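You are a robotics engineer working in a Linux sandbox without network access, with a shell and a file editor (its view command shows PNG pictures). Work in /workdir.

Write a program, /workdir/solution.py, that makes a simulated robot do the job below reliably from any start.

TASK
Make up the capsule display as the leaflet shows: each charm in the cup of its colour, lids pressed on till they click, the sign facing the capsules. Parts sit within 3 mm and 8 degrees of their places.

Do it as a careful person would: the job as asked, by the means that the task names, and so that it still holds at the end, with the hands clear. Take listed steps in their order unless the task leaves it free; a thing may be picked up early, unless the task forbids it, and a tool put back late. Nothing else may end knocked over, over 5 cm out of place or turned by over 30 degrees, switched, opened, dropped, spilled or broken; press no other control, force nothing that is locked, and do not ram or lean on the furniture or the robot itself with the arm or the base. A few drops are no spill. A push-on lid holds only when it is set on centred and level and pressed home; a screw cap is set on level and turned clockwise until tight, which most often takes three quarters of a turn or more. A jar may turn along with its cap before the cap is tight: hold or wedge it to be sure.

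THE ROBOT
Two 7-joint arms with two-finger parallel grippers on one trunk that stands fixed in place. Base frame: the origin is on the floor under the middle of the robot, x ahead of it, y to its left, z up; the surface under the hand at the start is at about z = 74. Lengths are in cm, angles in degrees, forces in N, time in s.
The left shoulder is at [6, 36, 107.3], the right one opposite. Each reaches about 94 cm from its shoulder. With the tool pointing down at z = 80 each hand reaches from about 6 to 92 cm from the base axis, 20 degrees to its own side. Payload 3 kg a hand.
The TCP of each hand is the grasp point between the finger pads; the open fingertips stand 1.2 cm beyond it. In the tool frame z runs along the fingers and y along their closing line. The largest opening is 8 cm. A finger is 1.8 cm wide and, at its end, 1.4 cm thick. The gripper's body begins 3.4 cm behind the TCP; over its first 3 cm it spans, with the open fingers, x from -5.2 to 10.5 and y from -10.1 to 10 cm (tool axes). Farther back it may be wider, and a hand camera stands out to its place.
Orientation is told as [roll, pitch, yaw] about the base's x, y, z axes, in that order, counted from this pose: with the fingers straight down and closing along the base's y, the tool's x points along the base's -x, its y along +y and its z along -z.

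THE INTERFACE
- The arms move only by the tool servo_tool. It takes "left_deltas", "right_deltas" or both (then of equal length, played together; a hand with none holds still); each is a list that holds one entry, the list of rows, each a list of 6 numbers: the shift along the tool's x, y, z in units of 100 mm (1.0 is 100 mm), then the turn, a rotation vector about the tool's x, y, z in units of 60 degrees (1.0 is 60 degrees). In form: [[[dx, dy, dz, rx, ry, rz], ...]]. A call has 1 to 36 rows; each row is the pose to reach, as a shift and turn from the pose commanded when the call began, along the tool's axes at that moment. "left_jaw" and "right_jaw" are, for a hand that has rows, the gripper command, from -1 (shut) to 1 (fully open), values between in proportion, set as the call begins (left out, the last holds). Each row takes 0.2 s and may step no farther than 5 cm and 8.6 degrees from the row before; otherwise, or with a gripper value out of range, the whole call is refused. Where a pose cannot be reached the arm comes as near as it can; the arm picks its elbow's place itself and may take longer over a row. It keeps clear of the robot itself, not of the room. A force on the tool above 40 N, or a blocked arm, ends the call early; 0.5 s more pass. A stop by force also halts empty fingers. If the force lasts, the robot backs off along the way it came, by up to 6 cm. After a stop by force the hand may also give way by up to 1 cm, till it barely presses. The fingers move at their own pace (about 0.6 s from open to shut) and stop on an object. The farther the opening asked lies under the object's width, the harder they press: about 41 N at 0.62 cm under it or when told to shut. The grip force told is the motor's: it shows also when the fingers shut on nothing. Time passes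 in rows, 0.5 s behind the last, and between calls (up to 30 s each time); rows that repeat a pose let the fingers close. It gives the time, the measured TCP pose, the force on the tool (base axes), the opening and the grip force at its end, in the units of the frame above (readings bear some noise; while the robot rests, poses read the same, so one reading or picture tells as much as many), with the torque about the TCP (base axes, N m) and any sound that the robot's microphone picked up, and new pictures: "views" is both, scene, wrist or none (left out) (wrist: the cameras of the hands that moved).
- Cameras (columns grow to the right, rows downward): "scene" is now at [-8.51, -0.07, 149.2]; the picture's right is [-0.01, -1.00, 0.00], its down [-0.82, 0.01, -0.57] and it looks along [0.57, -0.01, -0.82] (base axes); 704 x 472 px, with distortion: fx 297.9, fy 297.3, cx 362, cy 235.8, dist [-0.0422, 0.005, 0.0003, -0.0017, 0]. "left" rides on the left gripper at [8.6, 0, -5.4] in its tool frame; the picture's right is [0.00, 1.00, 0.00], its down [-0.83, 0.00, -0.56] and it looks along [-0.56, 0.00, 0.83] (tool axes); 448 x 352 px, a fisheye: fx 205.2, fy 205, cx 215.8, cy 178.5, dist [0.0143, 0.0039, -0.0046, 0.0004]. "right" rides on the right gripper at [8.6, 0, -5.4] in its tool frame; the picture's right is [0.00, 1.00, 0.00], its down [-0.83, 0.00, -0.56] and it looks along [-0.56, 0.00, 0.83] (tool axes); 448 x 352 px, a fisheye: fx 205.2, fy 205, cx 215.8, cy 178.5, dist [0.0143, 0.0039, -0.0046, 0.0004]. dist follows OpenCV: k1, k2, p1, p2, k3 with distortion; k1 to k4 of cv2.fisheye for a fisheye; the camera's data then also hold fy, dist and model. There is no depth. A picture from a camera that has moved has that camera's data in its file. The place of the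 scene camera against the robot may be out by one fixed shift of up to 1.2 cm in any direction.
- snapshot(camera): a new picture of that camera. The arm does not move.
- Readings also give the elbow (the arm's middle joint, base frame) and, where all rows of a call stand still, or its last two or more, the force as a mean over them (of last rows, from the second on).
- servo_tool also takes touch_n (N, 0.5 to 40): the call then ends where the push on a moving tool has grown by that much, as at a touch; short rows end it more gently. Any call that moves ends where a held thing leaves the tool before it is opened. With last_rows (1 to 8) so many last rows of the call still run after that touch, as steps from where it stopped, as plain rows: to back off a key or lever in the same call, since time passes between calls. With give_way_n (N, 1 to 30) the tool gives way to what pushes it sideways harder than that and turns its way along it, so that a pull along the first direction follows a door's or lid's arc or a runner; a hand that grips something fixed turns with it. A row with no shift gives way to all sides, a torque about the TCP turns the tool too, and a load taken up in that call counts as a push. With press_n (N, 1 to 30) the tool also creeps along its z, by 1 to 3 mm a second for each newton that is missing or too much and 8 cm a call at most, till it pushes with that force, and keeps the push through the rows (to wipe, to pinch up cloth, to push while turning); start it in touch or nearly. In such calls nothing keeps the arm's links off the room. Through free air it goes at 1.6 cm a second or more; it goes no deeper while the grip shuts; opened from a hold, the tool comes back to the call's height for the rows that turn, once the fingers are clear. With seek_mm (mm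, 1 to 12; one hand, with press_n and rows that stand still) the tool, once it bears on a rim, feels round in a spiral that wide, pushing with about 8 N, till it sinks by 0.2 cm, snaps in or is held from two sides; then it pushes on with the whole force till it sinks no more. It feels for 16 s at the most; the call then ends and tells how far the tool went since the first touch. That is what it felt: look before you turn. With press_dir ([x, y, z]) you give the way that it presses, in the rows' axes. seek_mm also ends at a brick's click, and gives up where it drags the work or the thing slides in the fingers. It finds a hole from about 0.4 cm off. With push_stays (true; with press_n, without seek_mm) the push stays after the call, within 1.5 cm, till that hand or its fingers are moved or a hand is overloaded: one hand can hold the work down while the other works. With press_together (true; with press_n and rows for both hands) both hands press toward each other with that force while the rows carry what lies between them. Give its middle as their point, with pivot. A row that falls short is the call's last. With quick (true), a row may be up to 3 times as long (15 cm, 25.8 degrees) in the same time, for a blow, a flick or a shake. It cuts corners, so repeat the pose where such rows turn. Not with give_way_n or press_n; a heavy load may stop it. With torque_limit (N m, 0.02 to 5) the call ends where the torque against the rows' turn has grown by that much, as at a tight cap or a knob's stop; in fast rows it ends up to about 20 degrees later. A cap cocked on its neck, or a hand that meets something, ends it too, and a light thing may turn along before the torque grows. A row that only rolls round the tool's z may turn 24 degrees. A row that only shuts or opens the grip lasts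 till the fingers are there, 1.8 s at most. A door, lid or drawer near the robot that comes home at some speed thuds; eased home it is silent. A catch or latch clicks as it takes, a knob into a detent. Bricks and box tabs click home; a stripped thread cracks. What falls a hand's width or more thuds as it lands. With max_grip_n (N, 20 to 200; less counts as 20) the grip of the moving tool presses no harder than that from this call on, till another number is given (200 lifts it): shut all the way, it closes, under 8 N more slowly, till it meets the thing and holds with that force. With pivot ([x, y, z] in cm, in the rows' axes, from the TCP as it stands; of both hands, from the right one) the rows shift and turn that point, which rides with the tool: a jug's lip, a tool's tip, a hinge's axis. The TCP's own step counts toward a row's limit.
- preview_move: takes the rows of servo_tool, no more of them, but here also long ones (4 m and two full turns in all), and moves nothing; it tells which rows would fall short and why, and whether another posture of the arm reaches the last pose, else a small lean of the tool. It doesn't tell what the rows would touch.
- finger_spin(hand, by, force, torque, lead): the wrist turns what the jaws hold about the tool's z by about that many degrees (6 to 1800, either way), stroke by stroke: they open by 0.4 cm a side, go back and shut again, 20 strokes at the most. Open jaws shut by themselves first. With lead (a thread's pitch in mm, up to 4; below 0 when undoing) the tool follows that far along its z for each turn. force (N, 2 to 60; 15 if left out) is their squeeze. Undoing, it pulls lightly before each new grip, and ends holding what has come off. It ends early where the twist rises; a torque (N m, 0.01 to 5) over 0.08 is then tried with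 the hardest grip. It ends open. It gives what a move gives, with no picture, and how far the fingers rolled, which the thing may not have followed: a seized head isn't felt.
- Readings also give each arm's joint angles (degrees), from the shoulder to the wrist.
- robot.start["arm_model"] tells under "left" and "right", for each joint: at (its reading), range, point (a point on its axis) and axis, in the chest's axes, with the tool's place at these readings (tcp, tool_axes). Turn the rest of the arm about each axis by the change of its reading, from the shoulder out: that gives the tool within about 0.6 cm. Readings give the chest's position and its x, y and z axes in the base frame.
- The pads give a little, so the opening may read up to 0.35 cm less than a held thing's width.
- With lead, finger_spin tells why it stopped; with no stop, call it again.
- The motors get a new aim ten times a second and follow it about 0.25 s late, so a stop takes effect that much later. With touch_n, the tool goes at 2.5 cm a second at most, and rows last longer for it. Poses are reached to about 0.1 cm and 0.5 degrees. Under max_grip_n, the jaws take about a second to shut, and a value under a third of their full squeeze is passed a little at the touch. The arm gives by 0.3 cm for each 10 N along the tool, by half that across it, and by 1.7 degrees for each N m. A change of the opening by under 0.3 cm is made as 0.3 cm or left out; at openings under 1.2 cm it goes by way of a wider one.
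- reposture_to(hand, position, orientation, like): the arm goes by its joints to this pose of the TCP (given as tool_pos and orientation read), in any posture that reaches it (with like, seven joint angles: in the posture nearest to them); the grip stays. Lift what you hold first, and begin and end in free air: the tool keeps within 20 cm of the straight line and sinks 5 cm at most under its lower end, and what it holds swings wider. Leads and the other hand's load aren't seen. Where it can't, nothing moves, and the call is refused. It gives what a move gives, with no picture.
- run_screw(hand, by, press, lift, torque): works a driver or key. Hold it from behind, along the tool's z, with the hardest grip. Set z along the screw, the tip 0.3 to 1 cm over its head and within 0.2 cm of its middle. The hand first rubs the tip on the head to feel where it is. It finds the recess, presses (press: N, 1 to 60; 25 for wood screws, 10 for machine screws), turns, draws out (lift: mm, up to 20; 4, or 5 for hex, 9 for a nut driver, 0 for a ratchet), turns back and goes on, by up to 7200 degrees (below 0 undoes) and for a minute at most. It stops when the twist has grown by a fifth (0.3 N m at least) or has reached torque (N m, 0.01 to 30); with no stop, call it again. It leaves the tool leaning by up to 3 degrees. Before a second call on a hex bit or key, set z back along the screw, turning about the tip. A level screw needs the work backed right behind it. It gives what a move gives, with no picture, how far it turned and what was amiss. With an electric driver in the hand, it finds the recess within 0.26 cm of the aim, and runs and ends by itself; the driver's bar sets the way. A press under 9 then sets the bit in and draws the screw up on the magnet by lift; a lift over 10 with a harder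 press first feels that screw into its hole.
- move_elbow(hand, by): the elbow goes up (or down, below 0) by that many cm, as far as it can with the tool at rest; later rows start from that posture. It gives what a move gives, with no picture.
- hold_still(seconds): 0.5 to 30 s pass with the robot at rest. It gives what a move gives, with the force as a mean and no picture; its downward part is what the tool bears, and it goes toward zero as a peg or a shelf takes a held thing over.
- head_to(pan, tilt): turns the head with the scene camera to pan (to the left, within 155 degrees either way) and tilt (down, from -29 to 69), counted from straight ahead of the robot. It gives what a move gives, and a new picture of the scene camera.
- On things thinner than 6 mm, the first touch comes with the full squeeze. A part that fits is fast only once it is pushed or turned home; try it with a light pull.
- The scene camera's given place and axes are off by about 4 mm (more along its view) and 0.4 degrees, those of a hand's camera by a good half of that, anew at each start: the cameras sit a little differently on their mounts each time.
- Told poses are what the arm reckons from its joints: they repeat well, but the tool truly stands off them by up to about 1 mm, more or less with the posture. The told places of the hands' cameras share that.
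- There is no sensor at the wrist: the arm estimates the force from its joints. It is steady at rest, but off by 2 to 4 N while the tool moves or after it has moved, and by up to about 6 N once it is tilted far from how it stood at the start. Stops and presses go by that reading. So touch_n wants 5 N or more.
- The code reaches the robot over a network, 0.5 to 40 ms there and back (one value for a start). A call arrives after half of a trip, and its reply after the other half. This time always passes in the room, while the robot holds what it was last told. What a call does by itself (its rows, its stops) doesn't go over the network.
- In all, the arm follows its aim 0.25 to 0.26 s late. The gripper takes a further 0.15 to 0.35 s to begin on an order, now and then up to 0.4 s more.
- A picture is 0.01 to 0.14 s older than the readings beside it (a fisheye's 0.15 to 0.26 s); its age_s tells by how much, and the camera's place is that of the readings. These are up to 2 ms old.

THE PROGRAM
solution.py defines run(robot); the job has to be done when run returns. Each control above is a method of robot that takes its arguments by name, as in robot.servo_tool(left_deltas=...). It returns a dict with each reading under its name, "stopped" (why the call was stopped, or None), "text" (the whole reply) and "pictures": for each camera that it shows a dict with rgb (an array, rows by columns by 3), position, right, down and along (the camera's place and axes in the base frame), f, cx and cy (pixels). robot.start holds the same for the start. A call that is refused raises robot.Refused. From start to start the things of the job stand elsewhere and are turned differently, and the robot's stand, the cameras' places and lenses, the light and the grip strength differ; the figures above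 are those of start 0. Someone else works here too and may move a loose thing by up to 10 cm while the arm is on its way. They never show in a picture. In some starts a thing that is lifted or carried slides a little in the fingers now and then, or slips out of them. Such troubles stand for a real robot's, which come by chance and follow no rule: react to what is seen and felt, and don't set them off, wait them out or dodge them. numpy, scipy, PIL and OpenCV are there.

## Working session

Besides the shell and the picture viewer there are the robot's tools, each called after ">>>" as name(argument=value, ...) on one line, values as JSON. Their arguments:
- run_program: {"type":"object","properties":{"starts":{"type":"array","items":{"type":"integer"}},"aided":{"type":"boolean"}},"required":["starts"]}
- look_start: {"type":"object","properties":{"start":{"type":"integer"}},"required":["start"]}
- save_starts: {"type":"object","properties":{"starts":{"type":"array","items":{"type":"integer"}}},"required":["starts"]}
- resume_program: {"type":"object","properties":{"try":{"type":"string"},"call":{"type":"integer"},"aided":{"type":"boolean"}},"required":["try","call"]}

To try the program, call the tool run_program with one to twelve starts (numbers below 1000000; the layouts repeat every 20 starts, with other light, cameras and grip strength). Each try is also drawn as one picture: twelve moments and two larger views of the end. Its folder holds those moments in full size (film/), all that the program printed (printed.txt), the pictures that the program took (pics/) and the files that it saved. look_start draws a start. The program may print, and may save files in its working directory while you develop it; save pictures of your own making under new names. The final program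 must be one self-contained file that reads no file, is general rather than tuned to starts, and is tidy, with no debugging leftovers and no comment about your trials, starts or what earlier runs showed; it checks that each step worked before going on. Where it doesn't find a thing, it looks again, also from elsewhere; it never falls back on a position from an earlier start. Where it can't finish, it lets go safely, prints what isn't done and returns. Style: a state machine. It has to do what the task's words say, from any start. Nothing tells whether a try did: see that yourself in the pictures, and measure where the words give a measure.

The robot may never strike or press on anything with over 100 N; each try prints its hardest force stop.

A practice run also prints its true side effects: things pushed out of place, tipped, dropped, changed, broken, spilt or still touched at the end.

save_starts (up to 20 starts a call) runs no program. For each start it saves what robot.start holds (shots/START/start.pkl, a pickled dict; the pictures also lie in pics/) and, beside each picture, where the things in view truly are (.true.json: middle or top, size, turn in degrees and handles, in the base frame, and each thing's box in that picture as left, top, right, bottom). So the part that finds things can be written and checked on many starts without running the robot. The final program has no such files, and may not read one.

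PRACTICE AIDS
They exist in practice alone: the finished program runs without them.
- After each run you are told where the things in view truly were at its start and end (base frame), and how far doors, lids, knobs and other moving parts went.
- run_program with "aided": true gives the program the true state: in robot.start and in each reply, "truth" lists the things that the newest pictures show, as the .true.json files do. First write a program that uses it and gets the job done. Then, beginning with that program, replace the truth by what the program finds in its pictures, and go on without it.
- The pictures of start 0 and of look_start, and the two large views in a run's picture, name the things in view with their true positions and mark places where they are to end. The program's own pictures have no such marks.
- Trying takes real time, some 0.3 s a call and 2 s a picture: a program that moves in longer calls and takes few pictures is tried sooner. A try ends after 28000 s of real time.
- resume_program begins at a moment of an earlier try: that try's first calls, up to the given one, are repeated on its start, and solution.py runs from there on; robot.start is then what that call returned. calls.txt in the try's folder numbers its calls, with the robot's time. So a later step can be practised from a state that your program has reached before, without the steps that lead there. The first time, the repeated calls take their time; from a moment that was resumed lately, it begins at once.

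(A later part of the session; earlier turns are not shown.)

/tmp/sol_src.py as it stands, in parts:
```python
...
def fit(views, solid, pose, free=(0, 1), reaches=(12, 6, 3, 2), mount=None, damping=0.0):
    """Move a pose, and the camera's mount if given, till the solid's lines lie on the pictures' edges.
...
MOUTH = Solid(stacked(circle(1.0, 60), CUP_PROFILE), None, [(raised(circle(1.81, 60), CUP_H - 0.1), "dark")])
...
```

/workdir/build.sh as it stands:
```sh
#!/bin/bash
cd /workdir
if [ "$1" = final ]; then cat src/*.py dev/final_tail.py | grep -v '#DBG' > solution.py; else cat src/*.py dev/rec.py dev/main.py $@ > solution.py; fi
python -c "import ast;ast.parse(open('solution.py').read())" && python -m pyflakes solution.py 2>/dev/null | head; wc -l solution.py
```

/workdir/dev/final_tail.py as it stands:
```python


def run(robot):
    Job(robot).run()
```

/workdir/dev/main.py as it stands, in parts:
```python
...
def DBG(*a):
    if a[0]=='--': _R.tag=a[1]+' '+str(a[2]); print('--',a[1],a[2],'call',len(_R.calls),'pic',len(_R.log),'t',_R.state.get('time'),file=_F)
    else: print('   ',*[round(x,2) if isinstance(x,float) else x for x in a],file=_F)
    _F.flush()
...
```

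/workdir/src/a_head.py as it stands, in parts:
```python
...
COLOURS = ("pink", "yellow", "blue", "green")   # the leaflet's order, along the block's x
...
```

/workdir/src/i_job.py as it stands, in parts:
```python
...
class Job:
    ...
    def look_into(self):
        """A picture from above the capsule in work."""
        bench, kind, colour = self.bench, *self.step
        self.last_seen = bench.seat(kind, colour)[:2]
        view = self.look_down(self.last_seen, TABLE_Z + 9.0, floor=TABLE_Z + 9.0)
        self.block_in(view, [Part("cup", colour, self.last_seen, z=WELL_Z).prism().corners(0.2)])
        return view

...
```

```bash
cd /workdir && cat src/h_grips.py src/f_arm.py
```

```text
# ---------------------------------------------------------------------------- planning a pick and place
@dataclass(eq=False)
class Grip:
    """A way to hold a part from above: the hand's yaw and the TCP's place in the part's axes."""
    yaw: float
    xy: tuple
    height: float
    width: float
    force: float = 20.0
    penalty: float = 0.0
    pitch: float = 0.0
    play: float = 1.5

    def tcp(self, pose):
        return raised(pose[:2] + turned(self.xy, pose[5]), pose[2] + self.height)

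    def load(self, part):
        """The held part's underside, from the TCP of a hand at zero yaw."""
        points = part.underside() - raised(self.xy, self.height)
        return raised(turned(points[:, :2], -self.yaw), points[:, 2])


def sure_grips(kind, colour):
    """Grips in which a part lies square and at a known place."""
    if kind == "cup":
        return [Grip(yaw, (0, 0), 2.7, 4.7) for yaw in range(0, 360, 10)]
    if kind == "lid":
        return [Grip(yaw, (0, 0), 1.45, 4.7, 30.0) for yaw in range(0, 360, 10)]
    if kind == "sign":
        return [Grip(yaw, (0, 0), SIGN_H - 2.9, 0.3, 60.0, play=2.2) for yaw in (0, 180)]
    if colour == "blue":
        return [Grip(yaw, (0, 0), 2.1, 1.7) for yaw in range(0, 360, 90)]
    if colour == "yellow":
        return [Grip(yaw + flip, turned((0, 0.12), yaw), 1.9, 2.26) for yaw in range(0, 360, 72) for flip in (0, 180)]
    if colour == "pink":
        return [Grip(yaw, (0, -0.09), 1.9, 2.17) for yaw in (0, 180)]
    return [Grip(yaw, (0, 0.1), 1.9, 2.0) for yaw in (90, 270)]


def rough_grips(part):
    """Grips good enough to take a part out of a tight place or to turn it over."""
    width, yaws = 2.4 if part.kind == "charm" else 4.7, range(0, 360, 90 if part.kind == "charm" else 10)
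    if part.lie == "inverted":
        return [Grip(yaw, (0, 0), {"cup": 2.2, "lid": 3.25, "charm": 1.9}[part.kind], width) for yaw in yaws]
    if part.lie == "tipped":
        return [Grip(yaw, (0, 0), 1.75 if part.kind == "charm" else 2.6, width, pitch=-20.0) for yaw in (90, 270)]
    height = {"cup": 2.7, "lid": 1.5, "charm": 1.75}[part.kind]
    grips = [Grip(yaw, (0, 0), height, width, 20.0, 0.3 + abs(pitch) / 60.0, pitch, 1.1)
             for pitch in (0, -15, 18, 36) for yaw in range(0, 360, 10)]
    return grips + sure_grips(part.kind, part.colour) * (part.lie == "upright")


@dataclass
class Stance:
    """One pose of a hand at a part, and how good it is."""
    arm: Arm
    grip: Grip
    yaw: float
    room: float
    merit: float


def stances(arm, pose, grips, prisms, play=None):
    found = []
    for grip in grips:
        tcp = grip.tcp(pose)
        yaws = arm.yaws_like(tcp[:2], pose[5] + grip.yaw)
        wrist = tcp - WRIST * tool_axes(pose[5] + grip.yaw, grip.pitch)[:, 2]
        if yaws and (grip.pitch == 0 or arm.span(wrist[:2]) > CRAMPED - 2.0):
            shape = hand_shape(grip.width + (grip.play if play is None else play), grip.pitch)
            room = float(room_left(prisms, shape, tcp[:2], yaws[0], tcp[2]))
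            room -= 0.4 * sum(np.linalg.norm(xy - tcp[:2]) < 1.0 and abs(wrap(yaw - yaws[0])) < 25.0
                              for xy, yaw, pitch in arm.snags if pitch == grip.pitch)
            merit = min(room - TIGHT, 0.0) - grip.penalty - arm.strain(tcp[:2])
            found += [Stance(arm, grip, yaw, room, merit - abs(yaw) / 900.0) for yaw in yaws]
    return found


@dataclass
class Move:
    pick: Stance
    put: Stance
    spot: np.ndarray = None     # where on the table the part is set down, if it does not go to its place
    pouring: bool = False       # whether it is only emptied there

    @property
    def room(self):
        return min(self.pick.room, self.put.room)

    @property
    def merit(self):
        return self.room + self.pick.merit + self.put.merit - abs(self.put.yaw - self.pick.yaw) / 500.0


def direct_move(bench, arms, part, colour):
    """The best move that takes an upright part straight to its place."""
    seat, grips = bench.seat(part.kind, colour), sure_grips(part.kind, colour)
    prisms = bench.prisms(without=part, but=colour)

    def puts(arm):
        return stances(arm, seat, grips, prisms, play=0.8)

    if part.kind == "charm":
        seat[2] = CUP_TOP + TIP - grips[0].height
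        if all(put.room < 0.5 for arm in arms for put in puts(arm)):
            grips += [Grip(yaw, (0, 0), grips[0].height, 2.4, penalty=0.3) for yaw in range(0, 360, 10)]
    moves = []
    for arm in arms:
        pairs = product(stances(arm, part.pose, grips, bench.prisms(without=part)), puts(arm))
        moves += [Move(pick, put) for pick, put in pairs if part.kind in ("cup", "lid") or pick.grip is put.grip]
    return max(moves, key=lambda move: move.merit, default=None)


def table_spots(bench, arm, margin):
    spots = grid(np.arange(26, 76, 1.5), np.arange(-50, 50, 1.5), 0)[:, :2]
    return spots[bench.on_table(spots, margin) & arm.reaches(spots, 3.0)]


def staged_move(bench, arms, part, colour, picks=None):
    """The best move to a free spot of the table; on the way it turns over a part that needs it."""
    prisms, seat = bench.prisms(without=part), bench.seat(part.kind, colour)
    picks = picks or [found for arm in arms for found in stances(arm, part.pose, rough_grips(part), prisms)]
    if not picks:
        return None
    pick = max(picks, key=lambda stance: stance.room + stance.merit)
    arm, grip, near = pick.arm, pick.grip, part.xy
    if part.lie == "inverted":
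        arm, near = next(other for other in arms if other is not arm), MEETING[:2]
        grip = replace(grip, height=HAND_GAP + part.height - grip.height)
    elif part.lie == "tipped":
        grip = replace(grip, pitch=45.0, height=1.7)
    spots = table_spots(bench, arm, 4.0)
    spots = spots[np.any([other.reaches(spots, 3.0) for other in arms if other.reaches(seat[:2])], 0)]
    free = np.min([p.distance(spots) / (8.0 if p.top < TABLE_Z + 3.0 else 13.0) for p in prisms], 0)
    cost = np.linalg.norm(spots - near, axis=1) / 150.0 + arm.strain(spots) / 2.0 - np.minimum(free, 1.0)
    moves = []
    for spot in spots[np.argsort(cost)[:6]]:
        for turn in range(-150, 181, 30):
            pose = standing(spot, TABLE_Z, part.yaw + turn)
            moves += [Move(pick, put, pose) for put in stances(arm, pose, [grip], prisms)]
    return max(moves, default=None, key=lambda move: move.put.room + move.merit
               - (part.kind == "charm") * abs(wrap(move.spot[5] - seat[5])) / 150.0)


def pouring_move(bench, arms, cup):
    """The best move that takes a cup from its well to where the hand can lie level, low over the bare table."""
    prisms, moves = bench.prisms(), []
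    grips = [Grip(yaw, (0, 0), 2.85, 4.7, 30.0, pitch=POUR[0], play=1.1) for yaw in range(0, 360, 10)]
    wrist = -WRIST * tool_axes(0.0, POUR[1])[:, 2]
    forearm = [wrist + raised(circle(radius, 3 * radius), 0.55 * radius - 7.5) for radius in (4, 8, 12, 16)]
    shape = np.vstack(forearm + [hand_shape(4.7, pitch) for pitch in np.linspace(*POUR, 5)])
    relief = Relief(prisms, 2.0)
    for arm, twist in product(arms, (-65.0, -45.0, 45.0, 65.0)):
        picks, spots = stances(arm, cup.pose, grips, prisms), table_spots(bench, arm, 8.0)
        spots = spots[np.abs(arm.span(spots) - 46.0) < 8.0]   # only so far out does the wrist bend that way
        if picks and len(spots):
            pick, yaws = max(picks, key=lambda stance: stance.room + stance.merit), arm.bearing(spots) + twist
            heights = relief.lowest(shape, spots, yaws) + CLEAR
            merits = np.minimum(np.min([p.distance(spots) for p in prisms], 0), 9.0) / 3.0 - heights / 2.0
            best = merits.argmax()
            put = Stance(arm, pick.grip, yaws[best], ROOM, merits[best])
            moves.append(Move(pick, put, standing(spots[best], heights[best] - pick.grip.height), True))
    return max(moves, key=lambda move: move.merit, default=None)


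def plan_move(bench, arms, part, colour, may_stage):
    direct = direct_move(bench, arms, part, colour) if part.lie == "upright" else None
    if part.kind == "sign" or (direct and direct.room > TIGHT * may_stage):
        return direct
    staged = staged_move(bench, arms, part, colour)
    return direct if direct and (not staged or direct.room > min(staged.room, max(staged.room - 0.3, 0.0))) else staged


def carrying_line(bench, arm, goal, radius):
    """A short way for a load of this radius that leads over the bare table and round other things."""
    start = arm.aim[0][:2]
    corner = np.minimum(start, goal) - 18.0
    cells = np.indices((np.maximum(start, goal) + 18.0 - corner).astype(int))
    xy, index = corner + cells.reshape(2, -1).T, np.arange(cells[0].size).reshape(cells[0].shape)
    cost = 1.0 + 4.0 * ~bench.on_table(xy) + 50.0 * ~arm.reaches(xy, -1.0) + 3.0 * arm.strain(xy)
    for prism in bench.prisms():
        near = np.interp(prism.distance(xy) - radius, (0.0, 1.0, 3.0), (1.0, 0.5, 0.0))
        cost += near * min(prism.top - TABLE_Z, 8.0) * (1.5 if prism.half == BLOCK_HALF else 4.0)
    pairs = [(index[1:], index[:-1]), (index[:, 1:], index[:, :-1]),
             (index[1:, 1:], index[:-1, :-1]), (index[1:, :-1], index[:-1, 1:])]
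    one, other = (np.concatenate([pair[k].ravel() for pair in pairs]) for k in (0, 1))
    weights = (cost[one] + cost[other]) * np.linalg.norm(xy[one] - xy[other], axis=1)
    first, last = (np.linalg.norm(xy - end, axis=1).argmin() for end in (start, goal))
    onward = dijkstra(sparse.csr_matrix((weights, (one, other)), (len(xy),) * 2), False, last, True)[1]
    line = [first]
    while line[-1] != last:
        line.append(onward[line[-1]])
    return [*ndimage.gaussian_filter1d(xy[line], 1.5, axis=0, mode="nearest")[2:-2], goal]


# ---------------------------------------------------------------------------- the arms
class Setback(Exception):
    """A step did not go as planned."""


class Arm:
    """One arm: its readings, the pose it was last told to take, and moves in the base frame."""

    def __init__(self, robot, side, readings):
        self.robot, self.side, self.readings = robot, side, readings
        model = robot.start["arm_model"][side]
        chest = np.array(readings["chest position"], float)
        self.shoulder = (chest + np.array(model["point"][0]) @ np.array(readings["chest axes"]))[:2]
        self.handed = -np.sign(model["axis"][-1][2])
        self.wrist_range = np.sort(-self.handed * np.array(model["range"][-1], float))
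        self.aim = self.pos, self.axes
        self.mount = np.zeros(6)
        self.sign = np.sign(self.shoulder[1])
        self.home = np.array(HOME) * (1, self.sign, 1)
        self.heard = ""
        self.stuck = False         # whether a move has ended at the end of a joint
        self.grip = None           # how the hand holds a part, while it does
        self.snags = []            # places, yaws and pitches at which the hand met something on its way down
        self.offset = 0.0          # how far along its x the hand was off the grip's place when it shut

    def reading(self, name):
        return self.readings[f"{self.side}_{name}"]

    @property
    def pos(self):
        return np.array(self.reading("tool_pos"), float)

    @property
    def axes(self):
        return Rotation.from_euler("xyz", self.reading("orientation"), degrees=True).as_matrix() @ TOOL_DOWN

    @property
    def width(self):
        return float(self.reading("grip_width"))

    @property
    def yaw(self):
        """The yaw aimed at, counted on past a half turn as the wrist joint has it."""
        closing = self.aim[1][:, 1]
        yaw = math.degrees(math.atan2(-closing[0], closing[1]))
        by_joint = self.bearing(self.pos[:2]) - self.handed * self.reading("joint angles")[-1]
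        return float(by_joint + wrap(yaw - by_joint))

    @property
    def pitch(self):
        return math.degrees(math.asin(np.clip(self.aim[1][2, 0], -1, 1)))

    @property
    def holding(self):
        return self.grip is not None and self.width > 0.5 * self.grip.width

    @property
    def rolled(self):
        """Whether the hand points sideways."""
        return self.aim[1][2, 2] > -0.7

    @property
    def twisted(self):
        """Whether the elbow has wandered out of the arm's upright plane."""
        joints = self.reading("joint angles")
        return max(abs(joints[2]), abs(joints[4])) > 25.0

    def bearing(self, xy):
        d = np.asarray(xy) - self.shoulder
        return np.degrees(np.arctan2(d[..., 1], d[..., 0]))

    def span(self, xy):
        return np.linalg.norm(np.asarray(xy) - self.shoulder, axis=-1)

    def at_span(self, xy, least, most):
        """The nearest places that lie within these distances of the shoulder."""
        return self.shoulder + heading(self.bearing(xy)) * np.clip(self.span(xy), least, most)[..., None]

    def reaches(self, xy, spare=0.0):
        """Whether the hand can work here without meeting the other arm at its home."""
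        mirrored = np.asarray(xy) * (1, -1)
        other = np.minimum(self.span(mirrored), np.linalg.norm(mirrored - self.home[:2], axis=-1))
        return (np.minimum(self.span(xy), other) >= REACH[0] + spare) & (self.span(xy) <= REACH[1] - spare)

    def strain(self, xy):
        return 0.03 * np.maximum(self.span(xy) - 62.0, 0.0) + 0.1 * np.maximum(CRAMPED - self.span(xy), 0.0)

    def turns_to(self, xy, yaw, spare=10.0):
        twist, spare = yaw - self.bearing(xy), spare + 60.0 * (self.span(xy) < CRAMPED - 2.0)
        return (twist >= self.wrist_range[0] + spare) & (twist <= self.wrist_range[1] - spare)

    def yaws_like(self, xy, yaw):
        """The ways of the wrist to give the hand this yaw at this place."""
        return [y for y in wrap(yaw) + np.array([-360, 0, 360]) if self.reaches(xy) and self.turns_to(xy, y)]

    def facing(self, back, level=1.0):
        """The pose that points level at the other hand, this far back from where they meet."""
        axes = spin([-90.0 * self.sign * level, 0, 0]) @ tool_axes(45.0 * self.sign)
        return MEETING + (0.0, self.sign * back, 0.0), axes

    def follow(self, poses, step=4.5, turn=8.0, hold=0, width=None, **options):
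        """Go through the poses (place, axes) on straight lines; tell whether an expected touch ended the move."""
        rows, (pos, axes) = [], self.aim
        for goal, goal_axes in poses:
            shift = np.asarray(goal, float) - pos
            twist = Rotation.from_matrix(goal_axes @ axes.T).as_rotvec(degrees=True)
            count = max(1, math.ceil(max(np.linalg.norm(shift) / step, np.linalg.norm(twist) / turn) - 1e-6))
            rows += [(pos + shift * k / count, spin(twist * k / count) @ axes) for k in range(1, count + 1)]
            pos, axes = rows[-1]
        rows += rows[-1:] * hold
        if width is not None:
            options[f"{self.side}_jaw"] = float(np.clip(width / 4.0 - 1.0, -1.0, 1.0))
        return any(self._play(rows[first:first + 36], options) for first in range(0, len(rows), 36))

    def _play(self, rows, options):
        pos, axes = self.aim
        deltas = [[*(axes.T @ (p - pos) / 10.0), *(Rotation.from_matrix(axes.T @ a).as_rotvec(degrees=True) / 60.0)]
                  for p, a in rows]
        reply = self.robot.servo_tool(**{f"{self.side}_deltas": [np.array(deltas).tolist()]}, **options)
        self._take(reply, *rows[-1])
        stopped = reply["stopped"] or ""
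        if "as was asked" in stopped or "seek_mm" in options:
            return True
        self.stuck = "out of reach" in reply["text"] and np.linalg.norm(rows[-1][0] - self.pos) > 0.3
        if stopped or self.stuck:
            raise Setback(stopped or "the arm fell short")
        return False

    def _take(self, reply, pos, axes):
        """Take in a reply. Where the arm is not where it was aimed, it has been given a new aim."""
        self.readings.update(reply)
        self.heard += str(reply.get("heard", ""))
        astray = Rotation.from_matrix(axes.T @ self.axes).magnitude() > math.radians(1.2)
        self.aim = np.where(np.abs(pos - self.pos) > 0.14, self.pos, pos), self.axes if astray else axes

    def straighten(self):
        """At home, bring the joints back to their plain posture."""
        reply = self.robot.reposture_to(hand=self.side, position=self.home.tolist(), orientation=[0.0, 0.0, 0.0],
                                        like=HOME_JOINTS)
        self._take(reply, self.home, TOOL_DOWN)

    def unwind(self):
        """Work a stuck arm up into free air, leaning a wrist that has flipped over, and straighten it from there."""
        for _ in range(6):
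            xy, flipped = self.pos[:2], abs(self.reading("joint angles")[4]) > 90.0
            outward = heading(self.bearing(xy))
            if self.pos[2] < CRUISE_Z + 8.0:
                with suppress(Setback):
                    self.go(self.pos + raised(np.clip(45.0 - self.span(xy), -3.0, 3.0) * outward, 3.0),
                            spin(raised(turned(outward, -90.0), 0.0) * 7.0 * flipped) @ self.axes)
        self.straighten()

    def go(self, pos, axes=None, **options):
        return self.follow([(pos, self.aim[1] if axes is None else axes)], **options)

    def shift(self, by, **options):
        return self.go(self.aim[0] + by, **options)

    def sink(self, pos):
        """Go down to a place, or till something is touched; on the way the servo's side error is taken out."""
        for z in np.linspace(self.aim[0][2], pos[2], 4)[1:]:
            if self.go(raised(self.aim[0][:2] + pos[:2] - self.pos[:2], z), step=0.2, hold=1, touch_n=6.0):
                break

    def stay(self, rows, **options):
        return self.follow([self.aim], hold=rows - 1, **options)

    def look(self):
        picture = self.robot.snapshot(camera=self.side)["pictures"][self.side]
        return View(picture, (self.pos, self.axes, self.width)).remount(self.mount)

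    def way(self, corners, yaw, spacing):
        """Places and yaws at even steps along a broken line; the wrist turns evenly on the way."""
        corners = np.array([self.aim[0][:2], *corners])
        run = np.r_[0, np.cumsum(np.linalg.norm(np.diff(corners, axis=0), axis=1) + 1e-6)]
        share = np.linspace(0, 1, 2 + int(max(run[-1] / spacing, abs(yaw - self.yaw) / 7.0)))
        xy = np.column_stack([np.interp(share * run[-1], run, corners[:, k]) for k in (0, 1)])
        xy = self.at_span(xy, min(CRAMPED, *self.span(corners[[0, -1]])), np.inf)
        twists = np.array([self.yaw, yaw]) - self.bearing(corners[[0, -1]])
        return xy, self.bearing(xy) + np.interp(share, (0, 1), twists)

    def travel(self, corners, yaw, z, relief, shape, floor, spacing, pitch=0.0, **options):
        """Rise, follow a broken line just above the relief but no lower than floor, and sink to z."""
        xy, yaws = self.way(corners, yaw, spacing)
        heights = ndimage.maximum_filter1d(np.maximum(relief.lowest(shape, xy, yaws) + CLEAR, floor), 3)
        heights = np.maximum(heights, np.minimum(np.linspace(self.aim[0][2], z, len(xy)), max(self.aim[0][2], z)))
        steps = np.arange(len(xy))
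        heights = (heights - spacing * np.abs(steps[:, None] - steps)).max(1)
        pitches = np.linspace(self.pitch, pitch, len(xy))
        poses = [(raised(*place), tool_axes(*turn)) for place, turn in zip(zip(xy, heights), zip(yaws, pitches))]
        poses = poses[:1] + poses + poses[-1:] + [(raised(xy[-1], z), poses[-1][1])]
        return self.follow(poses, step=1.45 * spacing, hold=1, **options)
```

```bash
cd /workdir && cat src/a_head.py src/g_bench.py dev/main.py dev/rec.py dev/e_fault.py dev/e_empty.py dev/ev.sh
```

```text
"""Make up the capsule display as its leaflet shows: cups, charms, lids, sign.

Lengths are in cm and angles in degrees, in the robot's base frame unless said otherwise.
"""
import copy
import math
from collections import Counter
from contextlib import suppress
from dataclasses import dataclass, replace
from functools import cached_property
from itertools import product

import cv2
import numpy as np
from scipy import ndimage, sparse
from scipy.optimize import least_squares
from scipy.sparse.csgraph import dijkstra
from scipy.spatial.transform import Rotation

# ---------------------------------------------------------------------------- the kit
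TABLE_Z = 74.0
COLOURS = ("pink", "yellow", "blue", "green")   # the leaflet's order, along the block's x

# The block's x runs along the row of wells, its y from the wells to the sign's slot.
BLOCK_HALF, BLOCK_H = (14.2, 5.6), 2.5
BLOCK_Z = TABLE_Z + BLOCK_H
WELL_R, WELL_PITCH, WELL_Y, WELL_Z = 2.43, 6.8, -1.8, TABLE_Z + 1.4
SLOT_HALF, SLOT_Y, SLOT_Z = (5.11, 0.185), 3.8, WELL_Z

CUP_H = 2.7
CUP_TOP = WELL_Z + CUP_H
LID_R, LID_H = 2.4, 2.6
SEAT_Z = {"cup": WELL_Z, "charm": WELL_Z + 0.38, "lid": WELL_Z + 2.15}
SIGN_HALF, SIGN_H = (5.0, 0.15), 8.5
REST_HALF, REST_H, REST_SEAT = (4.0, 2.5), 2.2, 0.6
LEAFLET_WIDTH, LEAFLET_DEPTH, LEAFLET_H, LEAFLET_RISE = 42.0, 19.5, 26.5, 2.0
TRAY_H = 5.0
TOLERANCE = (0.3, 8.0)         # how far a part may sit from its place, and how much askew
KIT_RADIUS = 56.0              # things farther from the block belong to other work
WORK_AREA = ((15.0, -62.0), (95.0, 72.0))

# ---------------------------------------------------------------------------- the robot
HANDS = ("left", "right")
TOOL_DOWN = np.diag([-1.0, 1.0, -1.0])
TIP, SHUT_TIP = 1.2, 1.4       # the open and the shut fingertips beyond the TCP
REACH = (23.0, 78.0)           # level distance from a shoulder that a hand pointing down works at
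CRAMPED = 33.0                 # nearer to the shoulder than this the elbow has to swing out
WRIST = 20.7                   # from the TCP back to the wrist's joints
HOME, HOME_JOINTS = (38.0, 53.0, 104.0), [-28.0, -32.0, 0.0, 154.0, 0.0, 58.0, -28.0]
FINGER = ((1.25, 0.0, 1.4), (-0.6, 0.0, 1.5), (-2.2, 1.2, 2.7), (-3.6, 1.0, 2.8))   # z, inner and outer y
FIELD = 0.45                   # cosine of the widest angle that a lens shows
BODY_SIGHT = np.array([0.38, 0.0, 1.0])   # a hand camera sees past its gripper's body on this side of a plane
LILAC = np.array([0.04, 0.14])
MOUNT_SPREAD = np.array([0.3, 0.3, 0.3, 0.3, 0.3, 0.3])
ROOM = 2.0                     # more room than this round a hand is of no use
TIGHT = 0.7                    # with less room than this a hand has to feel its way
CRUISE_Z = 85.6                # an empty hand at this height clears every loose thing
LOOK_AHEAD = 7.6               # with the TCP this far past a thing, the hand's camera looks straight down on it
NUDGE = (0.1, 3.0)             # a charm that lies farther off the middle of its cup, or more askew, is put right
SHAKEN = (0.19, 5.0)           # one that its lid has shaken farther than this is uncovered again
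OFF_PLACE = 0.16               # a closed capsule is shifted in its well if its charm is farther off its place
SIGN_LEAN, SIGN_GAP = 1.6, 0.6   # a sign that leans farther is stood up between fingers this far apart
MEETING = np.array([42.0, 0.0, 93.0])   # where one hand passes a part to the other
HAND_GAP = 2.5                 # between the TCPs as they meet
POUR = (-30.0, 90.0)           # a hand's pitch as it takes a cup that is to be emptied, and as it empties it
SAG = {"cup": 0.6, "charm": 0.2, "lid": 0.9, "sign": 0.6}   # room for a part to slide down in the fingers
BLOCK_DRIFT = np.array([0.3, 0.3, 0.3, 0.9, 0.9, 0.9])   # a larger change of the block's pose calls for a better look
LID_PRESSES = (9.0, 16.0, 23.0, 29.0)   # newtons, tried in turn till the lid clicks
GIVE = 0.009                   # for each newton that it presses down, a hand gives this far away from its shoulder
CLEAR = 0.7                    # a moving hand and its load stay this far above things


# ---------------------------------------------------------------------------- what is known of the table
@dataclass(eq=False)
class Part:
    """A loose part, where it was last seen, by how much that may be out, and how it lies."""
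    kind: str
    colour: str
    xy: np.ndarray
    yaw: float = 0.0
    z: float = TABLE_Z
    doubt: float = 0.0
    lie: str = "upright"        # or "inverted", "tipped" (a quarter turn over) or "askew"
    slid: bool = False          # whether it has slid down in the fingers that hold it

    @property
    def pose(self):
        return standing(self.xy, self.z, self.yaw)

    @property
    def radius(self):
        return {"sign": SIGN_HALF[0], "charm": 1.3}.get(self.kind, LID_R)

    @property
    def height(self):
        if self.lie in ("tipped", "askew") and self.kind != "sign":
            return 2.0 * self.radius
        return {"cup": CUP_H, "lid": LID_H, "sign": SIGN_H}.get(self.kind, 1.7 if self.colour == "blue" else 1.3)

    def prism(self):
        if self.kind == "sign":
            return Prism(self.xy, self.z + SIGN_H, self.yaw, SIGN_HALF, self.doubt + 0.15)
        return Prism(self.xy, self.z + self.height, radius=self.radius + self.doubt)

    def underside(self):
        """Points round the part's foot in its own axes, as low as they may get in the hand."""
        low = -SAG[self.kind] - 1.5 * (self.lie == "askew") - 5.0 * self.slid
        if self.kind == "sign":
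            return grid(np.linspace(-5, 5, 9), [0.0], low)
        return raised(np.vstack([circle(self.radius, 12), [(0, 0)]]), low)


class Bench:
    """The block, what is already in it, the loose parts and all that must not be touched."""

    def __init__(self):
        self.block = self.rest = self.top = None
        self.fixtures, self.loose, self.placed = [], [], set()
        self.block_lost = False

    def seat(self, kind, colour):
        """The pose in which a part is to end, z at its foot."""
        if kind == "sign":
            return standing(placed(np.array([0, SLOT_Y, 0]), self.block), SLOT_Z, self.block[5])
        return standing(placed(raised(well_place(colour), 0.0), self.block), SEAT_Z[kind], self.block[5])

    def contents(self, but=None):
        """What is in the block, apart from the capsule of one colour."""
        seats = [(kind, colour, self.seat(kind, colour)) for kind, colour in sorted(self.placed) if colour != but]
        return [Part(kind, colour, pose[:2], pose[5], pose[2]).prism() for kind, colour, pose in seats]

    def block_prism(self):
        return Prism(self.block[:2], BLOCK_Z, self.block[5], BLOCK_HALF)

    def furniture(self):
        return self.fixtures + self.stands()

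    def stands(self):
        """The block and the sign's rest, as far as they are known."""
        return ([] if self.block is None else [self.block_prism()]) + [self.rest] * (self.rest is not None)

    def prisms(self, without=None, but=None):
        return self.furniture() + self.contents(but) + [part.prism() for part in self.loose if part is not without]

    def find(self, kind, colour):
        """The loose parts that may be the one wanted, likeliest first."""
        parts = [part for part in self.loose if part.kind == kind and part.colour in (colour, None)]
        return sorted(parts, key=lambda part: part.doubt + np.linalg.norm(part.xy - self.block[:2]) / 15.0)

    def on_table(self, xy, margin=4.0):
        plan, inset = self.top
        return plan.at(inset, np.asarray(xy, float)) > margin

    def note_table(self, view):
        """Take the table's extent and the things of other work from a view of the head."""
        plan = Plan(view, TABLE_Z)
        bare = plan.opened(plan.table & (plan.light > 0.72 * np.median(plan.light[plan.table])), 0.7)
        bare |= covered(plan, self.stands())
        top = plan.hull(max(plan.blobs(plan.grown(bare, 0.5), 1.0), key=plan.area))
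        self.top = plan, plan.CELL * ndimage.distance_transform_edt(top)
        self.fixtures, self.loose = spot_leaflets(view, self.block[:2]) + spot_trays(view), []
        self.note(view)

    def note_sign(self, view, doubt):
        if ("sign", "teal") in self.placed:
            return
        known = self.find("sign", "teal")
        sign = spot_sign(view, self.fixtures)
        if sign and not (known and np.linalg.norm(sign.xy - known[0].xy) < 2.5):
            sign.z, sign.doubt = TABLE_Z + REST_SEAT, doubt
            self.loose = [part for part in self.loose if part.kind != "sign"] + [sign]
            self.rest = Prism(sign.xy, TABLE_Z + REST_H, sign.yaw, REST_HALF, doubt)

    def note(self, view):
        """Bring the loose parts up to date: forget those whose place is bare, and add what shows."""
        self.note_sign(view, 0.8)
        plan = Plan(view, TABLE_Z + 1.1)
        bare = plan.table & (plan.greyness < 0.035)
        self.loose = [part for part in self.loose if part.kind == "sign"
                      or not plan.at(bare, part.xy + np.vstack([circle(0.4, 6), circle(0.8 + part.doubt, 12)])).all()]
        signs = [part.prism() for part in self.find("sign", "teal")]
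        for new in spot_parts(plan, self.furniture() + self.contents() + signs):
            new.doubt = 1.0 if view.tool is None else 0.2 + 0.5 * float(plan.at(plan.slant, new.xy))
            if np.linalg.norm(new.xy - self.block[:2]) > KIT_RADIUS or not self.on_table(new.xy, 0.7 * new.radius):
                continue
            near = 4.2 if new.kind == "lid" else 2.8
            same = [old for old in self.loose if old.colour == new.colour and np.linalg.norm(old.xy - new.xy) < near]
            blur = near if new.doubt > 0.8 else 0.5 + new.doubt
            if not any(old.doubt < new.doubt and np.linalg.norm(old.xy - new.xy) < blur for old in same):
                self.loose = [old for old in self.loose if old not in same] + [new]

    def note_stray(self, view, kind, colour):
        """Look for a fallen part on the block."""
        signs = [part.prism() for part in self.find("sign", "teal")]
        stray = spot_stray(view, self.block_prism(), self.contents() + signs, kind, colour)
        if stray:
            self.take_off(stray)
            self.loose.append(stray)

    def confirm(self, part):
        """Forget whatever else was noted where a measured part lies."""
        self.loose = [other for other in self.loose if other is part or other.kind == "sign"
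                      or part.prism().distance(other.xy) > other.radius - 1.0]

    def take_off(self, part):
        """Forget a part, with whatever else was noted for it."""
        self.loose = [other for other in self.loose if np.linalg.norm(other.xy - part.xy) > part.radius
                      and (other.kind == "sign" or other.z == TABLE_Z)]


def still_there(view, part):
    """Whether a picture shows an upright part's outline where it was measured."""
    solid = LID if part.kind == "lid" else (CUPS if part.kind == "cup" else CHARMS)[part.colour]
    pose, quality = fit([view], solid, part.pose, (0, 1), (6, 3, 2))
    DBG('still there', pose - part.pose, quality)  #DBG
    return quality > 0.33 and np.linalg.norm(pose[:2] - part.xy) < 0.35


def cup_lie(view, part):
    """An upright cup shows its mouth. On the block it may lean into a well, and does not count as upright."""
    if part.z > TABLE_Z:
        return outline_lie(view, part)
    pose = fit([view], CUPS[part.colour], part.pose, (0, 1), (14, 6))[0]
    mouth, quality = fit([view], MOUTH, best_pose(view, MOUTH, pose, [0.0], 0.36), (0, 1), (3, 2))
    inside, rim = view.sample(view.mix("bright"), view.project([raised(mouth[:2] + circle(r, 36), part.z + CUP_H - 0.1)
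                                                                for r in (1.5, 1.97)]))
    if quality > 0.35 and np.mean(inside < 0.9 * rim) > 0.75:
        return mouth, "upright"
    pose, quality = fit([view], CUPS[part.colour], pose + (0, 0, CUP_H, 180, 0, 0), (0, 1, 2), (6, 3, 2))
    if quality > 0.7 and abs(pose[2] - part.z - CUP_H) < 0.8:
        return standing(pose, part.z), "inverted"
    return outline_lie(view, part)


def lid_lie(view, part):
    """A lid's size in the picture tells how high its rim is: an inverted one has it on top."""
    if part.z > TABLE_Z:
        pose, quality = fit([view], LID, part.pose, (0, 1, 2), (20, 12, 6, 3))
        return pose, "askew" if quality > 0.35 else None
    pose, quality = fit([view], LID_RING, part.pose + (0, 0, 0.8, 0, 0, 0), (0, 1, 2), (14, 6, 3, 2))
    if quality < 0.55 or not -0.8 < pose[2] - part.z < 3.2:
        return part.pose, "askew" if quality > 0.3 else None
    if pose[2] > part.z + 1.3:
        return standing(pose, part.z), "inverted"
    return fit([view], LID_RING, standing(pose, part.z), (0, 1), (3, 2))[0], "upright"


def face_lie(view, colour, pose):
    """How a flat charm lies: the bear has to show its muzzle and the dice its single pip, not its blank."""
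    top = CHARMS[colour].top
    if colour == "green":
        muzzle = view.sample(view.tint, view.project(placed(np.array([(0.0, -0.45, top)]), pose)))
        return "upright" if np.linalg.norm(muzzle) < 0.6 else "inverted"
    if colour == "blue":
        spots = np.vstack([(0, 0), turned(circle(0.6, 4), 45)])[:, None] + np.vstack([(0, 0), circle(0.22, 8)])
        red, _, blue = view.sample(view.soft, view.project(placed(raised(spots, top), pose))).T
        pips = red[0] - np.percentile(red[1:], 90, axis=0) > 0.11 * blue[0].mean()
        return "tipped" if pips[1:].sum() > 1 else "upright" if pips[0] else "inverted"
    return "upright"


def charm_lie(view, part):
    """A charm's pose and lie. A tipped dice is to be rolled about its eyelet."""
    pose, quality = measure_charm(view, part.colour, part.xy, part.z)
    if quality < 0.55:
        return outline_lie(view, part)
    lie = face_lie(view, part.colour, pose)
    return pose + (0, 0, 0, 0, 0, 90 * (lie == "tipped")), lie


def heap_in(view, cup):
    """The way from a cup's middle to what stands highest in it, and so is brightest."""
    xy = np.vstack([circle(radius, 24) for radius in (0.6, 0.9, 1.2, 1.5)])
    light = view.sample(view.mix("bright"), view.project(raised(cup[:2] + xy, CUP_TOP - 0.3)))
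    return unit(xy[light >= np.percentile(light, 75)].mean(0))


def outline_lie(view, part):
    """A part that does not lie flat: the middle and the long axis of its patch of colour."""
    plan = Plan(view, part.z + part.radius)
    for blob in plan.blobs(plan.of_part(part.colour), 1.3 * part.radius ** 2):
        xy = plan.xy[blob]
        if np.linalg.norm(xy.mean(0) - part.xy) < part.radius and plan.area(blob) < 4.5 * part.radius ** 2:
            spreads, axes = np.linalg.eigh(np.cov(xy.T))
            lie = "tipped" if spreads[0] < 0.6 * spreads[1] else "askew"
            return standing(xy.mean(0), part.z, math.degrees(math.atan2(axes[1, 1], axes[0, 1]))), lie
    return part.pose, None


def faces_front(view, pose):
    """Whether a sign at this pose has its print on the side away from its y; its back is plain."""
    face = np.insert(grid(np.linspace(-4, 4, 25), np.linspace(2.5, 7.8, 16), 0)[:, :2], 1, 0.0, axis=1)
    printed = np.mean(~coloured(view.sample(view.tint, view.project(placed(face, pose))), "teal", 0.35))
    return (printed > 0.15) == ((view.pos - pose[:3]) @ attitude(pose)[:, 1] < 0)


def sign_lie(view, part):
    pose, quality = fit([view], SIGN, part.pose, (0, 1, 5), (16, 8, 4, 2))
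    DBG('sign fit', quality)  #DBG
    if not faces_front(view, pose):
        pose[5] = wrap(pose[5] + 180.0)
    return pose, "upright" if quality > 0.5 else None


def sign_offset(view, depth):
    """How far along its x a hand is off the middle of the sign it holds, if the foot is this far past the TCP.

    The camera sees the sign edge on: as a ridge, poor in red, that ends at its nearer foot corner.
    """
    (pos, axes, _), depths = view.tool, np.arange(2.0, 13.0, 0.05)
    edge = np.array([grid([SIGN_HALF[0]], np.linspace(-0.9, 0.9, 37), z) for z in depths])
    red = view.sample(view.tint, view.project(pos + edge @ axes.T))[..., 0]
    end = depths[np.r_[np.median(red, 1)[:-1] - red.min(1)[:-1] > 0.2, False].argmin()]
    eye = (view.pos - pos) @ axes
    return (SIGN_HALF[0] - eye[0]) * (1.0 - (depth - eye[2]) / (end - eye[2]))


def examine(view, part, fallen):
    """Fit a loose part's pose in a picture and find how it lies; tell whether it is there.

    Only a part that has fallen can lie other than upright.
    """
    pose, lie = {"cup": cup_lie, "lid": lid_lie, "charm": charm_lie, "sign": sign_lie}[part.kind](view, part)
    DBG('measure', part.kind, pose, lie)  #DBG
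    there = lie == "upright" or (fallen and lie is not None)
    if there:
        part.xy, part.yaw, part.doubt, part.lie = pose[:2], pose[5], 0.0, lie
        part.z = max(pose[2], min(part.z, BLOCK_Z))
    return there


# ---- dev only
np.set_printoptions(precision=2,suppress=True,linewidth=200)
_R=None; _F=None
def DBG(*a):
    if a[0]=='--': _R.tag=a[1]+' '+str(a[2]); print('--',a[1],a[2],'call',len(_R.calls),'pic',len(_R.log),'t',_R.state.get('time'),file=_F)
    else: print('   ',*[round(x,2) if isinstance(x,float) else x for x in a],file=_F)
    _F.flush()
def run(robot):
    global _R,_F
    _F=open('debug.txt','w')
    _R=Recorder(robot)
    try: Job(_R).run()
    finally: _R.save(); _F.close()


# ---- dev only: record calls
import pickle as _pickle, time as _time
class Recorder:
    def __init__(s, robot):
        s._r=robot; s.start=robot.start; s.Refused=robot.Refused; s.log=[]; s.calls=[]; s.tag=''; s.state=dict(robot.start); s.truth=robot.start.get('truth')
    def __getattr__(s,name):
        f=getattr(s._r,name)
        def call(**kw):
            rep=f(**kw)
            s.state.update(rep); s.truth=rep.get('truth',s.truth)
            s.calls.append((name,kw,rep))
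            for cam,pic in rep.get('pictures',{}).items():
                s.log.append(dict(tag=s.tag,cam=cam,pic=pic,call=len(s.calls),truth=rep.get('truth'),state={k:v for k,v in s.state.items() if k not in('pictures','arm_model','truth')}))
            return rep
        return call
    def save(s):
        _pickle.dump(s.log,open('log.pkl','wb'))
        _pickle.dump((s.start,[(n,k,{a:b for a,b in r.items() if a!='pictures'}) for n,k,r in s.calls]),open('calls.pkl','wb'))
def truth_prisms(T,skip=None):
    P=[]
    for t in T:
        if t is skip: continue
        xy=np.array(t['centre'][:2]); top=t['foot_top_z'][1]; n=t['name']
        if 'block' in n: P.append(Prism(xy,top,t['yaw'],BLOCK_HALF))
        elif n=='capsule sign': P+= [Prism(xy,top,t['yaw'],SIGN_HALF),Prism(xy,TABLE_Z+REST_H,t['yaw'],REST_HALF)]
        elif n=='leaflet': P.append(Prism(xy,top,t['yaw'],(21,9.65),rise=LEAFLET_RISE))
        elif 'cup' in n or 'lid' in n: P.append(Prism(xy,top,radius=2.4))
        elif 'charm' in n: P.append(Prism(xy,top,radius=1.4))
    return P


# ---- experiment: let parts fall on the way
_RNG=np.random.default_rng()
FAULTS=Counter()
class Job(Job):
    def carry(self):
        arm=self.arm
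        if self.step[0] not in FAULT_KINDS or FAULTS[self.step]>=1 or self.move.spot is not None: return super().carry()
        FAULTS[self.step]+=1
        plain=arm.follow
        def cut(poses,**kw):
            del arm.follow
            d=np.array([np.linalg.norm(p[0][:2]-poses[-1][0][:2]) for p in poses])
            want=_RNG.uniform(0.5,FAULT_FAR); k=max(2,int(np.abs(d-want).argmin()))
            plain(poses[:k+1],**kw)
            if d[k]<1.6: plain([(arm.aim[0]+raised(_RNG.normal(0,0.7,2),0.),arm.aim[1])])
            DBG('FAULT',d[k],arm.pos)
            arm.stay(4,width=arm.width+1.0); arm.shift((0,0,2.5)); arm.stay(6,width=0.0)
            raise Setback('injected')
        arm.follow=cut
        return super().carry()
FAULT_KINDS=('cup','charm','lid'); FAULT_FAR=8.0


# ---- experiment: go on from a resumed moment, with the state of that try replayed
import pickle, types, sys as _sys
class _Stop(BaseException): pass
class _Replay:
    def __init__(s,name,upto,Refused):
        s.start,s.calls=pickle.load(open(f'/workdir/runs/{name}/calls.pkl','rb')); s.pics={}; s.Refused=Refused
        for l in pickle.load(open(f'/workdir/runs/{name}/log.pkl','rb')): s.pics.setdefault(l['call']-1,{})[l['cam']]=l['pic']
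        s.k=0; s.upto=upto
#!/bin/bash
# events of runs
for d in /workdir/runs/$1; do echo "== $(basename $d): $(tail -1 $d/printed.txt | cut -c1-150)"; awk '/^-- /{st=$2" "$3$4" c"$6" p"$8} /RAISED|FAULT|SETBACK/{print "  "st":"substr($0,4,90)} /measure.*(inverted|tipped|askew|None)/{print "  "st":"substr($0,4,90)}' $d/debug.txt | tr -d "'" | uniq | head -${2:-40}; done
```

```bash
cd /workdir && cat > dev/e_pour.py <<'EOF'


# ---- experiment: empty every cup once
class Job(Job):
    def check_charm(self):
        colour=self.step[1]
        if colour in POUR_COLOURS and not self.emptyings[colour]:
            view=self.look_into()
            seat = self.bench.seat(*self.step)
            cup = fit([view], MOUTH, self.bench.seat("cup", colour), (0, 1), (8, 4, 2))[0]
            self.cup_offsets[colour]=(cup - seat)[:2]
            DBG('FAULT forced emptying')
            return self.empty_cup
        return super().check_charm()
    def choose(self):
        if POUR_ONLY and all(("charm",c) in self.bench.placed for c in COLOURS): return self.finish
        return super().choose()
POUR_COLOURS=COLOURS; POUR_ONLY=True
EOF
./build.sh dev/e_pour.py; awk 'length>120 && !/#DBG/{print FILENAME": "FNR}' src/*.py
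```

```text
2166 solution.py
```

>>> run_program(starts=[4,9,13], aided=true)

```text
start 4: the program ran to its end; ended at 1200 s after 581 calls; force stops 0; side effects: none; picture: runs/043_start4/film.png
truly, at the start (base frame, cm): capsule display block middle [49.5, 1.0, 75.2], turned -90.0 degrees; capsule cup middle [36.1, 25.4, 75.3], turned -170.0 degrees; heart charm middle [46.9, 18.5, 74.6], turned 83.0 degrees; capsule cup middle [32.1, 15.8, 75.3], turned -152.0 degrees; star charm middle [58.4, -12.7, 74.6], turned -135.0 degrees; capsule cup middle [35.1, 34.7, 75.3], turned -86.0 degrees; dice charm middle [51.9, -16.5, 74.8], turned -151.0 degrees; capsule cup middle [46.2, 28.8, 75.3], turned -138.0 degrees; bear charm middle [52.5, 21.2, 74.6], turned 14.0 degrees; capsule sign middle [54.6, -24.4, 78.8], turned -85.0 degrees; capsule lid middle [33.5, -6.0, 75.3], turned -14.0 degrees; capsule lid middle [34.8, -18.5, 75.3], turned -158.0 degrees; capsule lid middle [35.2, -28.6, 75.3], turned -113.0 degrees; capsule lid middle [55.4, -34.9, 75.3], turned -174.0 degrees; sign rest middle [54.6, -24.4, 75.1], turned -85.0 degrees; leaflet middle [76.4, -9.1, 87.3], turned -78.0 degrees
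truly, at the end (base frame, cm): capsule display block middle [49.5, 1.0, 75.2], turned -90.0 degrees; capsule cup middle [47.8, 11.1, 76.7], turned -140.0 degrees; heart charm middle [47.7, 11.0, 76.4], turned -89.0 degrees; capsule cup middle [47.8, 4.4, 76.7], turned -153.0 degrees; star charm middle [47.9, 4.4, 76.4], turned -90.0 degrees; capsule cup middle [47.8, -2.5, 76.7], turned -86.0 degrees; dice charm middle [47.9, -2.5, 76.6], turned -90.0 degrees; capsule cup middle [47.8, -9.1, 76.7], turned -114.0 degrees; bear charm middle [48.0, -9.2, 76.4], turned -91.0 degrees; capsule sign middle [54.6, -24.4, 78.8], turned -85.0 degrees; capsule lid middle [33.5, -6.0, 75.3], turned -14.0 degrees; capsule lid middle [34.8, -18.5, 75.3], turned -158.0 degrees; capsule lid middle [35.2, -28.6, 75.3], turned -113.0 degrees; capsule lid middle [55.4, -34.9, 75.3], turned -174.0 degrees; letter bead middle [39.9, 55.4, 75.6], turned -95.0 degrees; flower bead middle [39.9, 50.8, 75.4], turned -90.0 degrees
Setback in carry (cup of the pink capsule): the arm fell short
Setback in locate (cup of the pink capsule): the arm fell short
Setback in pour (cup of the yellow capsule): the arm fell short
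Setback in recover (cup of the yellow capsule): it found no way there
Setback in carry (cup of the yellow capsule): the arm fell short
Not done: lid of the pink capsule, lid of the yellow capsule, lid of the blue capsule, lid of the green capsule, sign

start 9: the program ran to its end; ended at 712 s after 384 calls; force stops 0; side effects: cd cup blue is still touched; picture: runs/043_start9/film.png
truly, at the start (base frame, cm): capsule display block middle [49.5, 6.0, 75.2], turned -90.0 degrees; capsule cup middle [41.3, 34.3, 75.3], turned 167.0 degrees; heart charm middle [27.9, 5.1, 74.6], turned 4.0 degrees; capsule cup middle [36.1, 13.3, 75.3], turned 99.0 degrees; star charm middle [61.5, 8.2, 74.6], turned 176.0 degrees; capsule cup middle [37.9, 21.5, 75.3], turned -94.0 degrees; dice charm middle [28.2, 14.5, 74.8], turned 107.0 degrees; capsule cup middle [45.8, 25.7, 75.3], turned -18.0 degrees; bear charm middle [27.0, 21.7, 74.6], turned 9.0 degrees; capsule sign middle [46.9, -19.2, 78.8], turned -70.0 degrees; capsule lid middle [28.3, -14.1, 75.3], turned -152.0 degrees; capsule lid middle [59.9, -12.5, 75.3], turned -90.0 degrees; capsule lid middle [36.1, 2.8, 75.3], turned -37.0 degrees; capsule lid middle [36.6, -28.1, 75.3], turned 163.0 degrees; cracked bead middle [51.1, 46.6, 75.6], turned -95.0 degrees; bead loop middle [89.9, 38.5, 104.1], turned -91.0 degrees
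truly, at the end (base frame, cm): capsule display block middle [49.5, 6.0, 75.2], turned -90.0 degrees; capsule cup middle [47.7, 16.2, 76.7], turned 166.0 degrees; heart charm middle [47.5, 16.2, 76.4], turned -89.0 degrees; capsule cup middle [47.8, 9.3, 76.7], turned 98.0 degrees; star charm middle [47.8, 9.3, 76.4], turned 89.0 degrees; capsule cup middle [34.2, -1.4, 92.8], turned 84.0 degrees; dice charm middle [33.8, -1.1, 92.5], turned 67.0 degrees; capsule cup middle [47.7, -4.3, 76.7], turned -18.0 degrees; bear charm middle [27.0, 21.7, 74.6], turned 9.0 degrees; capsule sign middle [46.9, -19.2, 78.8], turned -70.0 degrees; capsule lid middle [28.3, -14.1, 75.3], turned -152.0 degrees; capsule lid middle [59.9, -12.5, 75.3], turned -90.0 degrees; capsule lid middle [36.1, 2.8, 75.3], turned -37.0 degrees; capsule lid middle [36.6, -28.1, 75.3], turned 163.0 degrees; screw-on key ring middle [39.9, 46.5, 77.0], turned -90.0 degrees; star bead middle [40.0, 51.2, 75.4], turned -90.0 degrees
Setback in pour (cup of the blue capsule): the arm fell short
Setback in recover (cup of the blue capsule): it found no way there
Setback in carry (cup of the blue capsule): the arm fell short
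Setback in recover (cup of the blue capsule): it found no way there
Setback in carry (cup of the blue capsule): the arm fell short
Setback in recover (cup of the blue capsule): it found no way there
Setback in carry (cup of the blue capsule): the arm fell short
Setback in recover (cup of the blue capsule): it found no way there
Setback in carry (cup of the blue capsule): the arm fell short
Setback in recover (cup of the blue capsule): it found no way there
Setback in carry (cup of the blue capsule): the arm fell short
Setback in recover (cup of the blue capsule): it found no way there
Setback in carry (cup of the blue capsule): the arm fell short
Setback in recover (cup of the blue capsule): it found no way there
Setback in carry (cup of the blue capsule): the arm fell short
Setback in recover (cup of the blue capsule): it found no way there
Setback in carry (cup of the blue capsule): the arm fell short
Setback in recover (cup of the blue capsule): it found no way there
Setback in finish (cup of the blue capsule): the arm fell short
Setback in recover (cup of the blue capsule): it found no way there
Not done: cup of the blue capsule, charm of the blue capsule, charm of the green capsule, lid of the pink capsule, lid of the yellow capsule, lid of the blue capsule, lid of the green capsule, sign

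start 13: the program ran to its end; ended at 1961 s after 936 calls; force stops 0; side effects: cd dice on the floor; picture: runs/043_start13/film.png
truly, at the start (base frame, cm): capsule display block middle [53.4, -3.0, 75.2], turned 91.0 degrees; capsule cup middle [32.8, 21.6, 75.3], turned 84.0 degrees; heart charm middle [57.3, 22.7, 74.6], turned -159.0 degrees; capsule cup middle [27.6, 10.5, 75.3], turned 7.0 degrees; star charm middle [37.8, -14.9, 74.6], turned 34.0 degrees; capsule cup middle [44.4, 31.4, 75.3], turned -53.0 degrees; dice charm middle [37.8, -19.1, 74.8], turned 170.0 degrees; capsule cup middle [45.2, 19.6, 75.3], turned 96.0 degrees; bear charm middle [63.8, 28.8, 74.6], turned -140.0 degrees; capsule sign middle [48.2, -26.6, 78.8], turned -90.0 degrees; capsule lid middle [29.7, -30.4, 75.3], turned -124.0 degrees; capsule lid middle [40.1, -28.0, 75.3], turned 99.0 degrees; capsule lid middle [28.8, -19.9, 75.3], turned -104.0 degrees; capsule lid middle [39.8, -4.6, 75.3], turned 130.0 degrees; bead loop middle [89.9, 24.5, 104.1], turned -86.0 degrees; bead loop middle [89.9, 33.5, 104.1], turned -91.0 degrees
truly, at the end (base frame, cm): capsule display block middle [53.1, -2.7, 75.2], turned 90.0 degrees; capsule cup middle [54.7, -12.7, 76.7], turned -75.0 degrees; capsule cup middle [55.0, -6.1, 76.7], turned 8.0 degrees; star charm middle [54.8, -6.1, 76.4], turned 90.0 degrees; capsule cup middle [54.8, 0.8, 76.7], turned -51.0 degrees; capsule cup middle [54.8, 7.5, 76.7], turned 96.0 degrees; bear charm middle [54.8, 7.5, 76.4], turned 89.0 degrees; capsule sign middle [48.2, -26.6, 78.8], turned -90.0 degrees; capsule lid middle [29.7, -30.4, 75.3], turned -124.0 degrees; capsule lid middle [40.1, -28.0,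 75.3], turned 99.0 degrees; capsule lid middle [28.8, -19.9, 75.3], turned -104.0 degrees; capsule lid middle [39.8, -4.6, 75.3], turned 130.0 degrees; letter bead middle [39.9, 55.4, 75.6], turned -95.0 degrees; flower bead middle [39.9, 50.8, 75.4], turned -90.0 degrees; star bead middle [40.0, 46.2, 75.4], turned -90.0 degrees; letter bead middle [45.5, 50.8, 75.6], turned -93.0 degrees
Setback in locate (cup of the pink capsule): the arm fell short
Setback in locate (cup of the pink capsule): the arm fell short
Not done: charm of the pink capsule, charm of the blue capsule, lid of the pink capsule, lid of the yellow capsule, lid of the blue capsule, lid of the green capsule, sign
```

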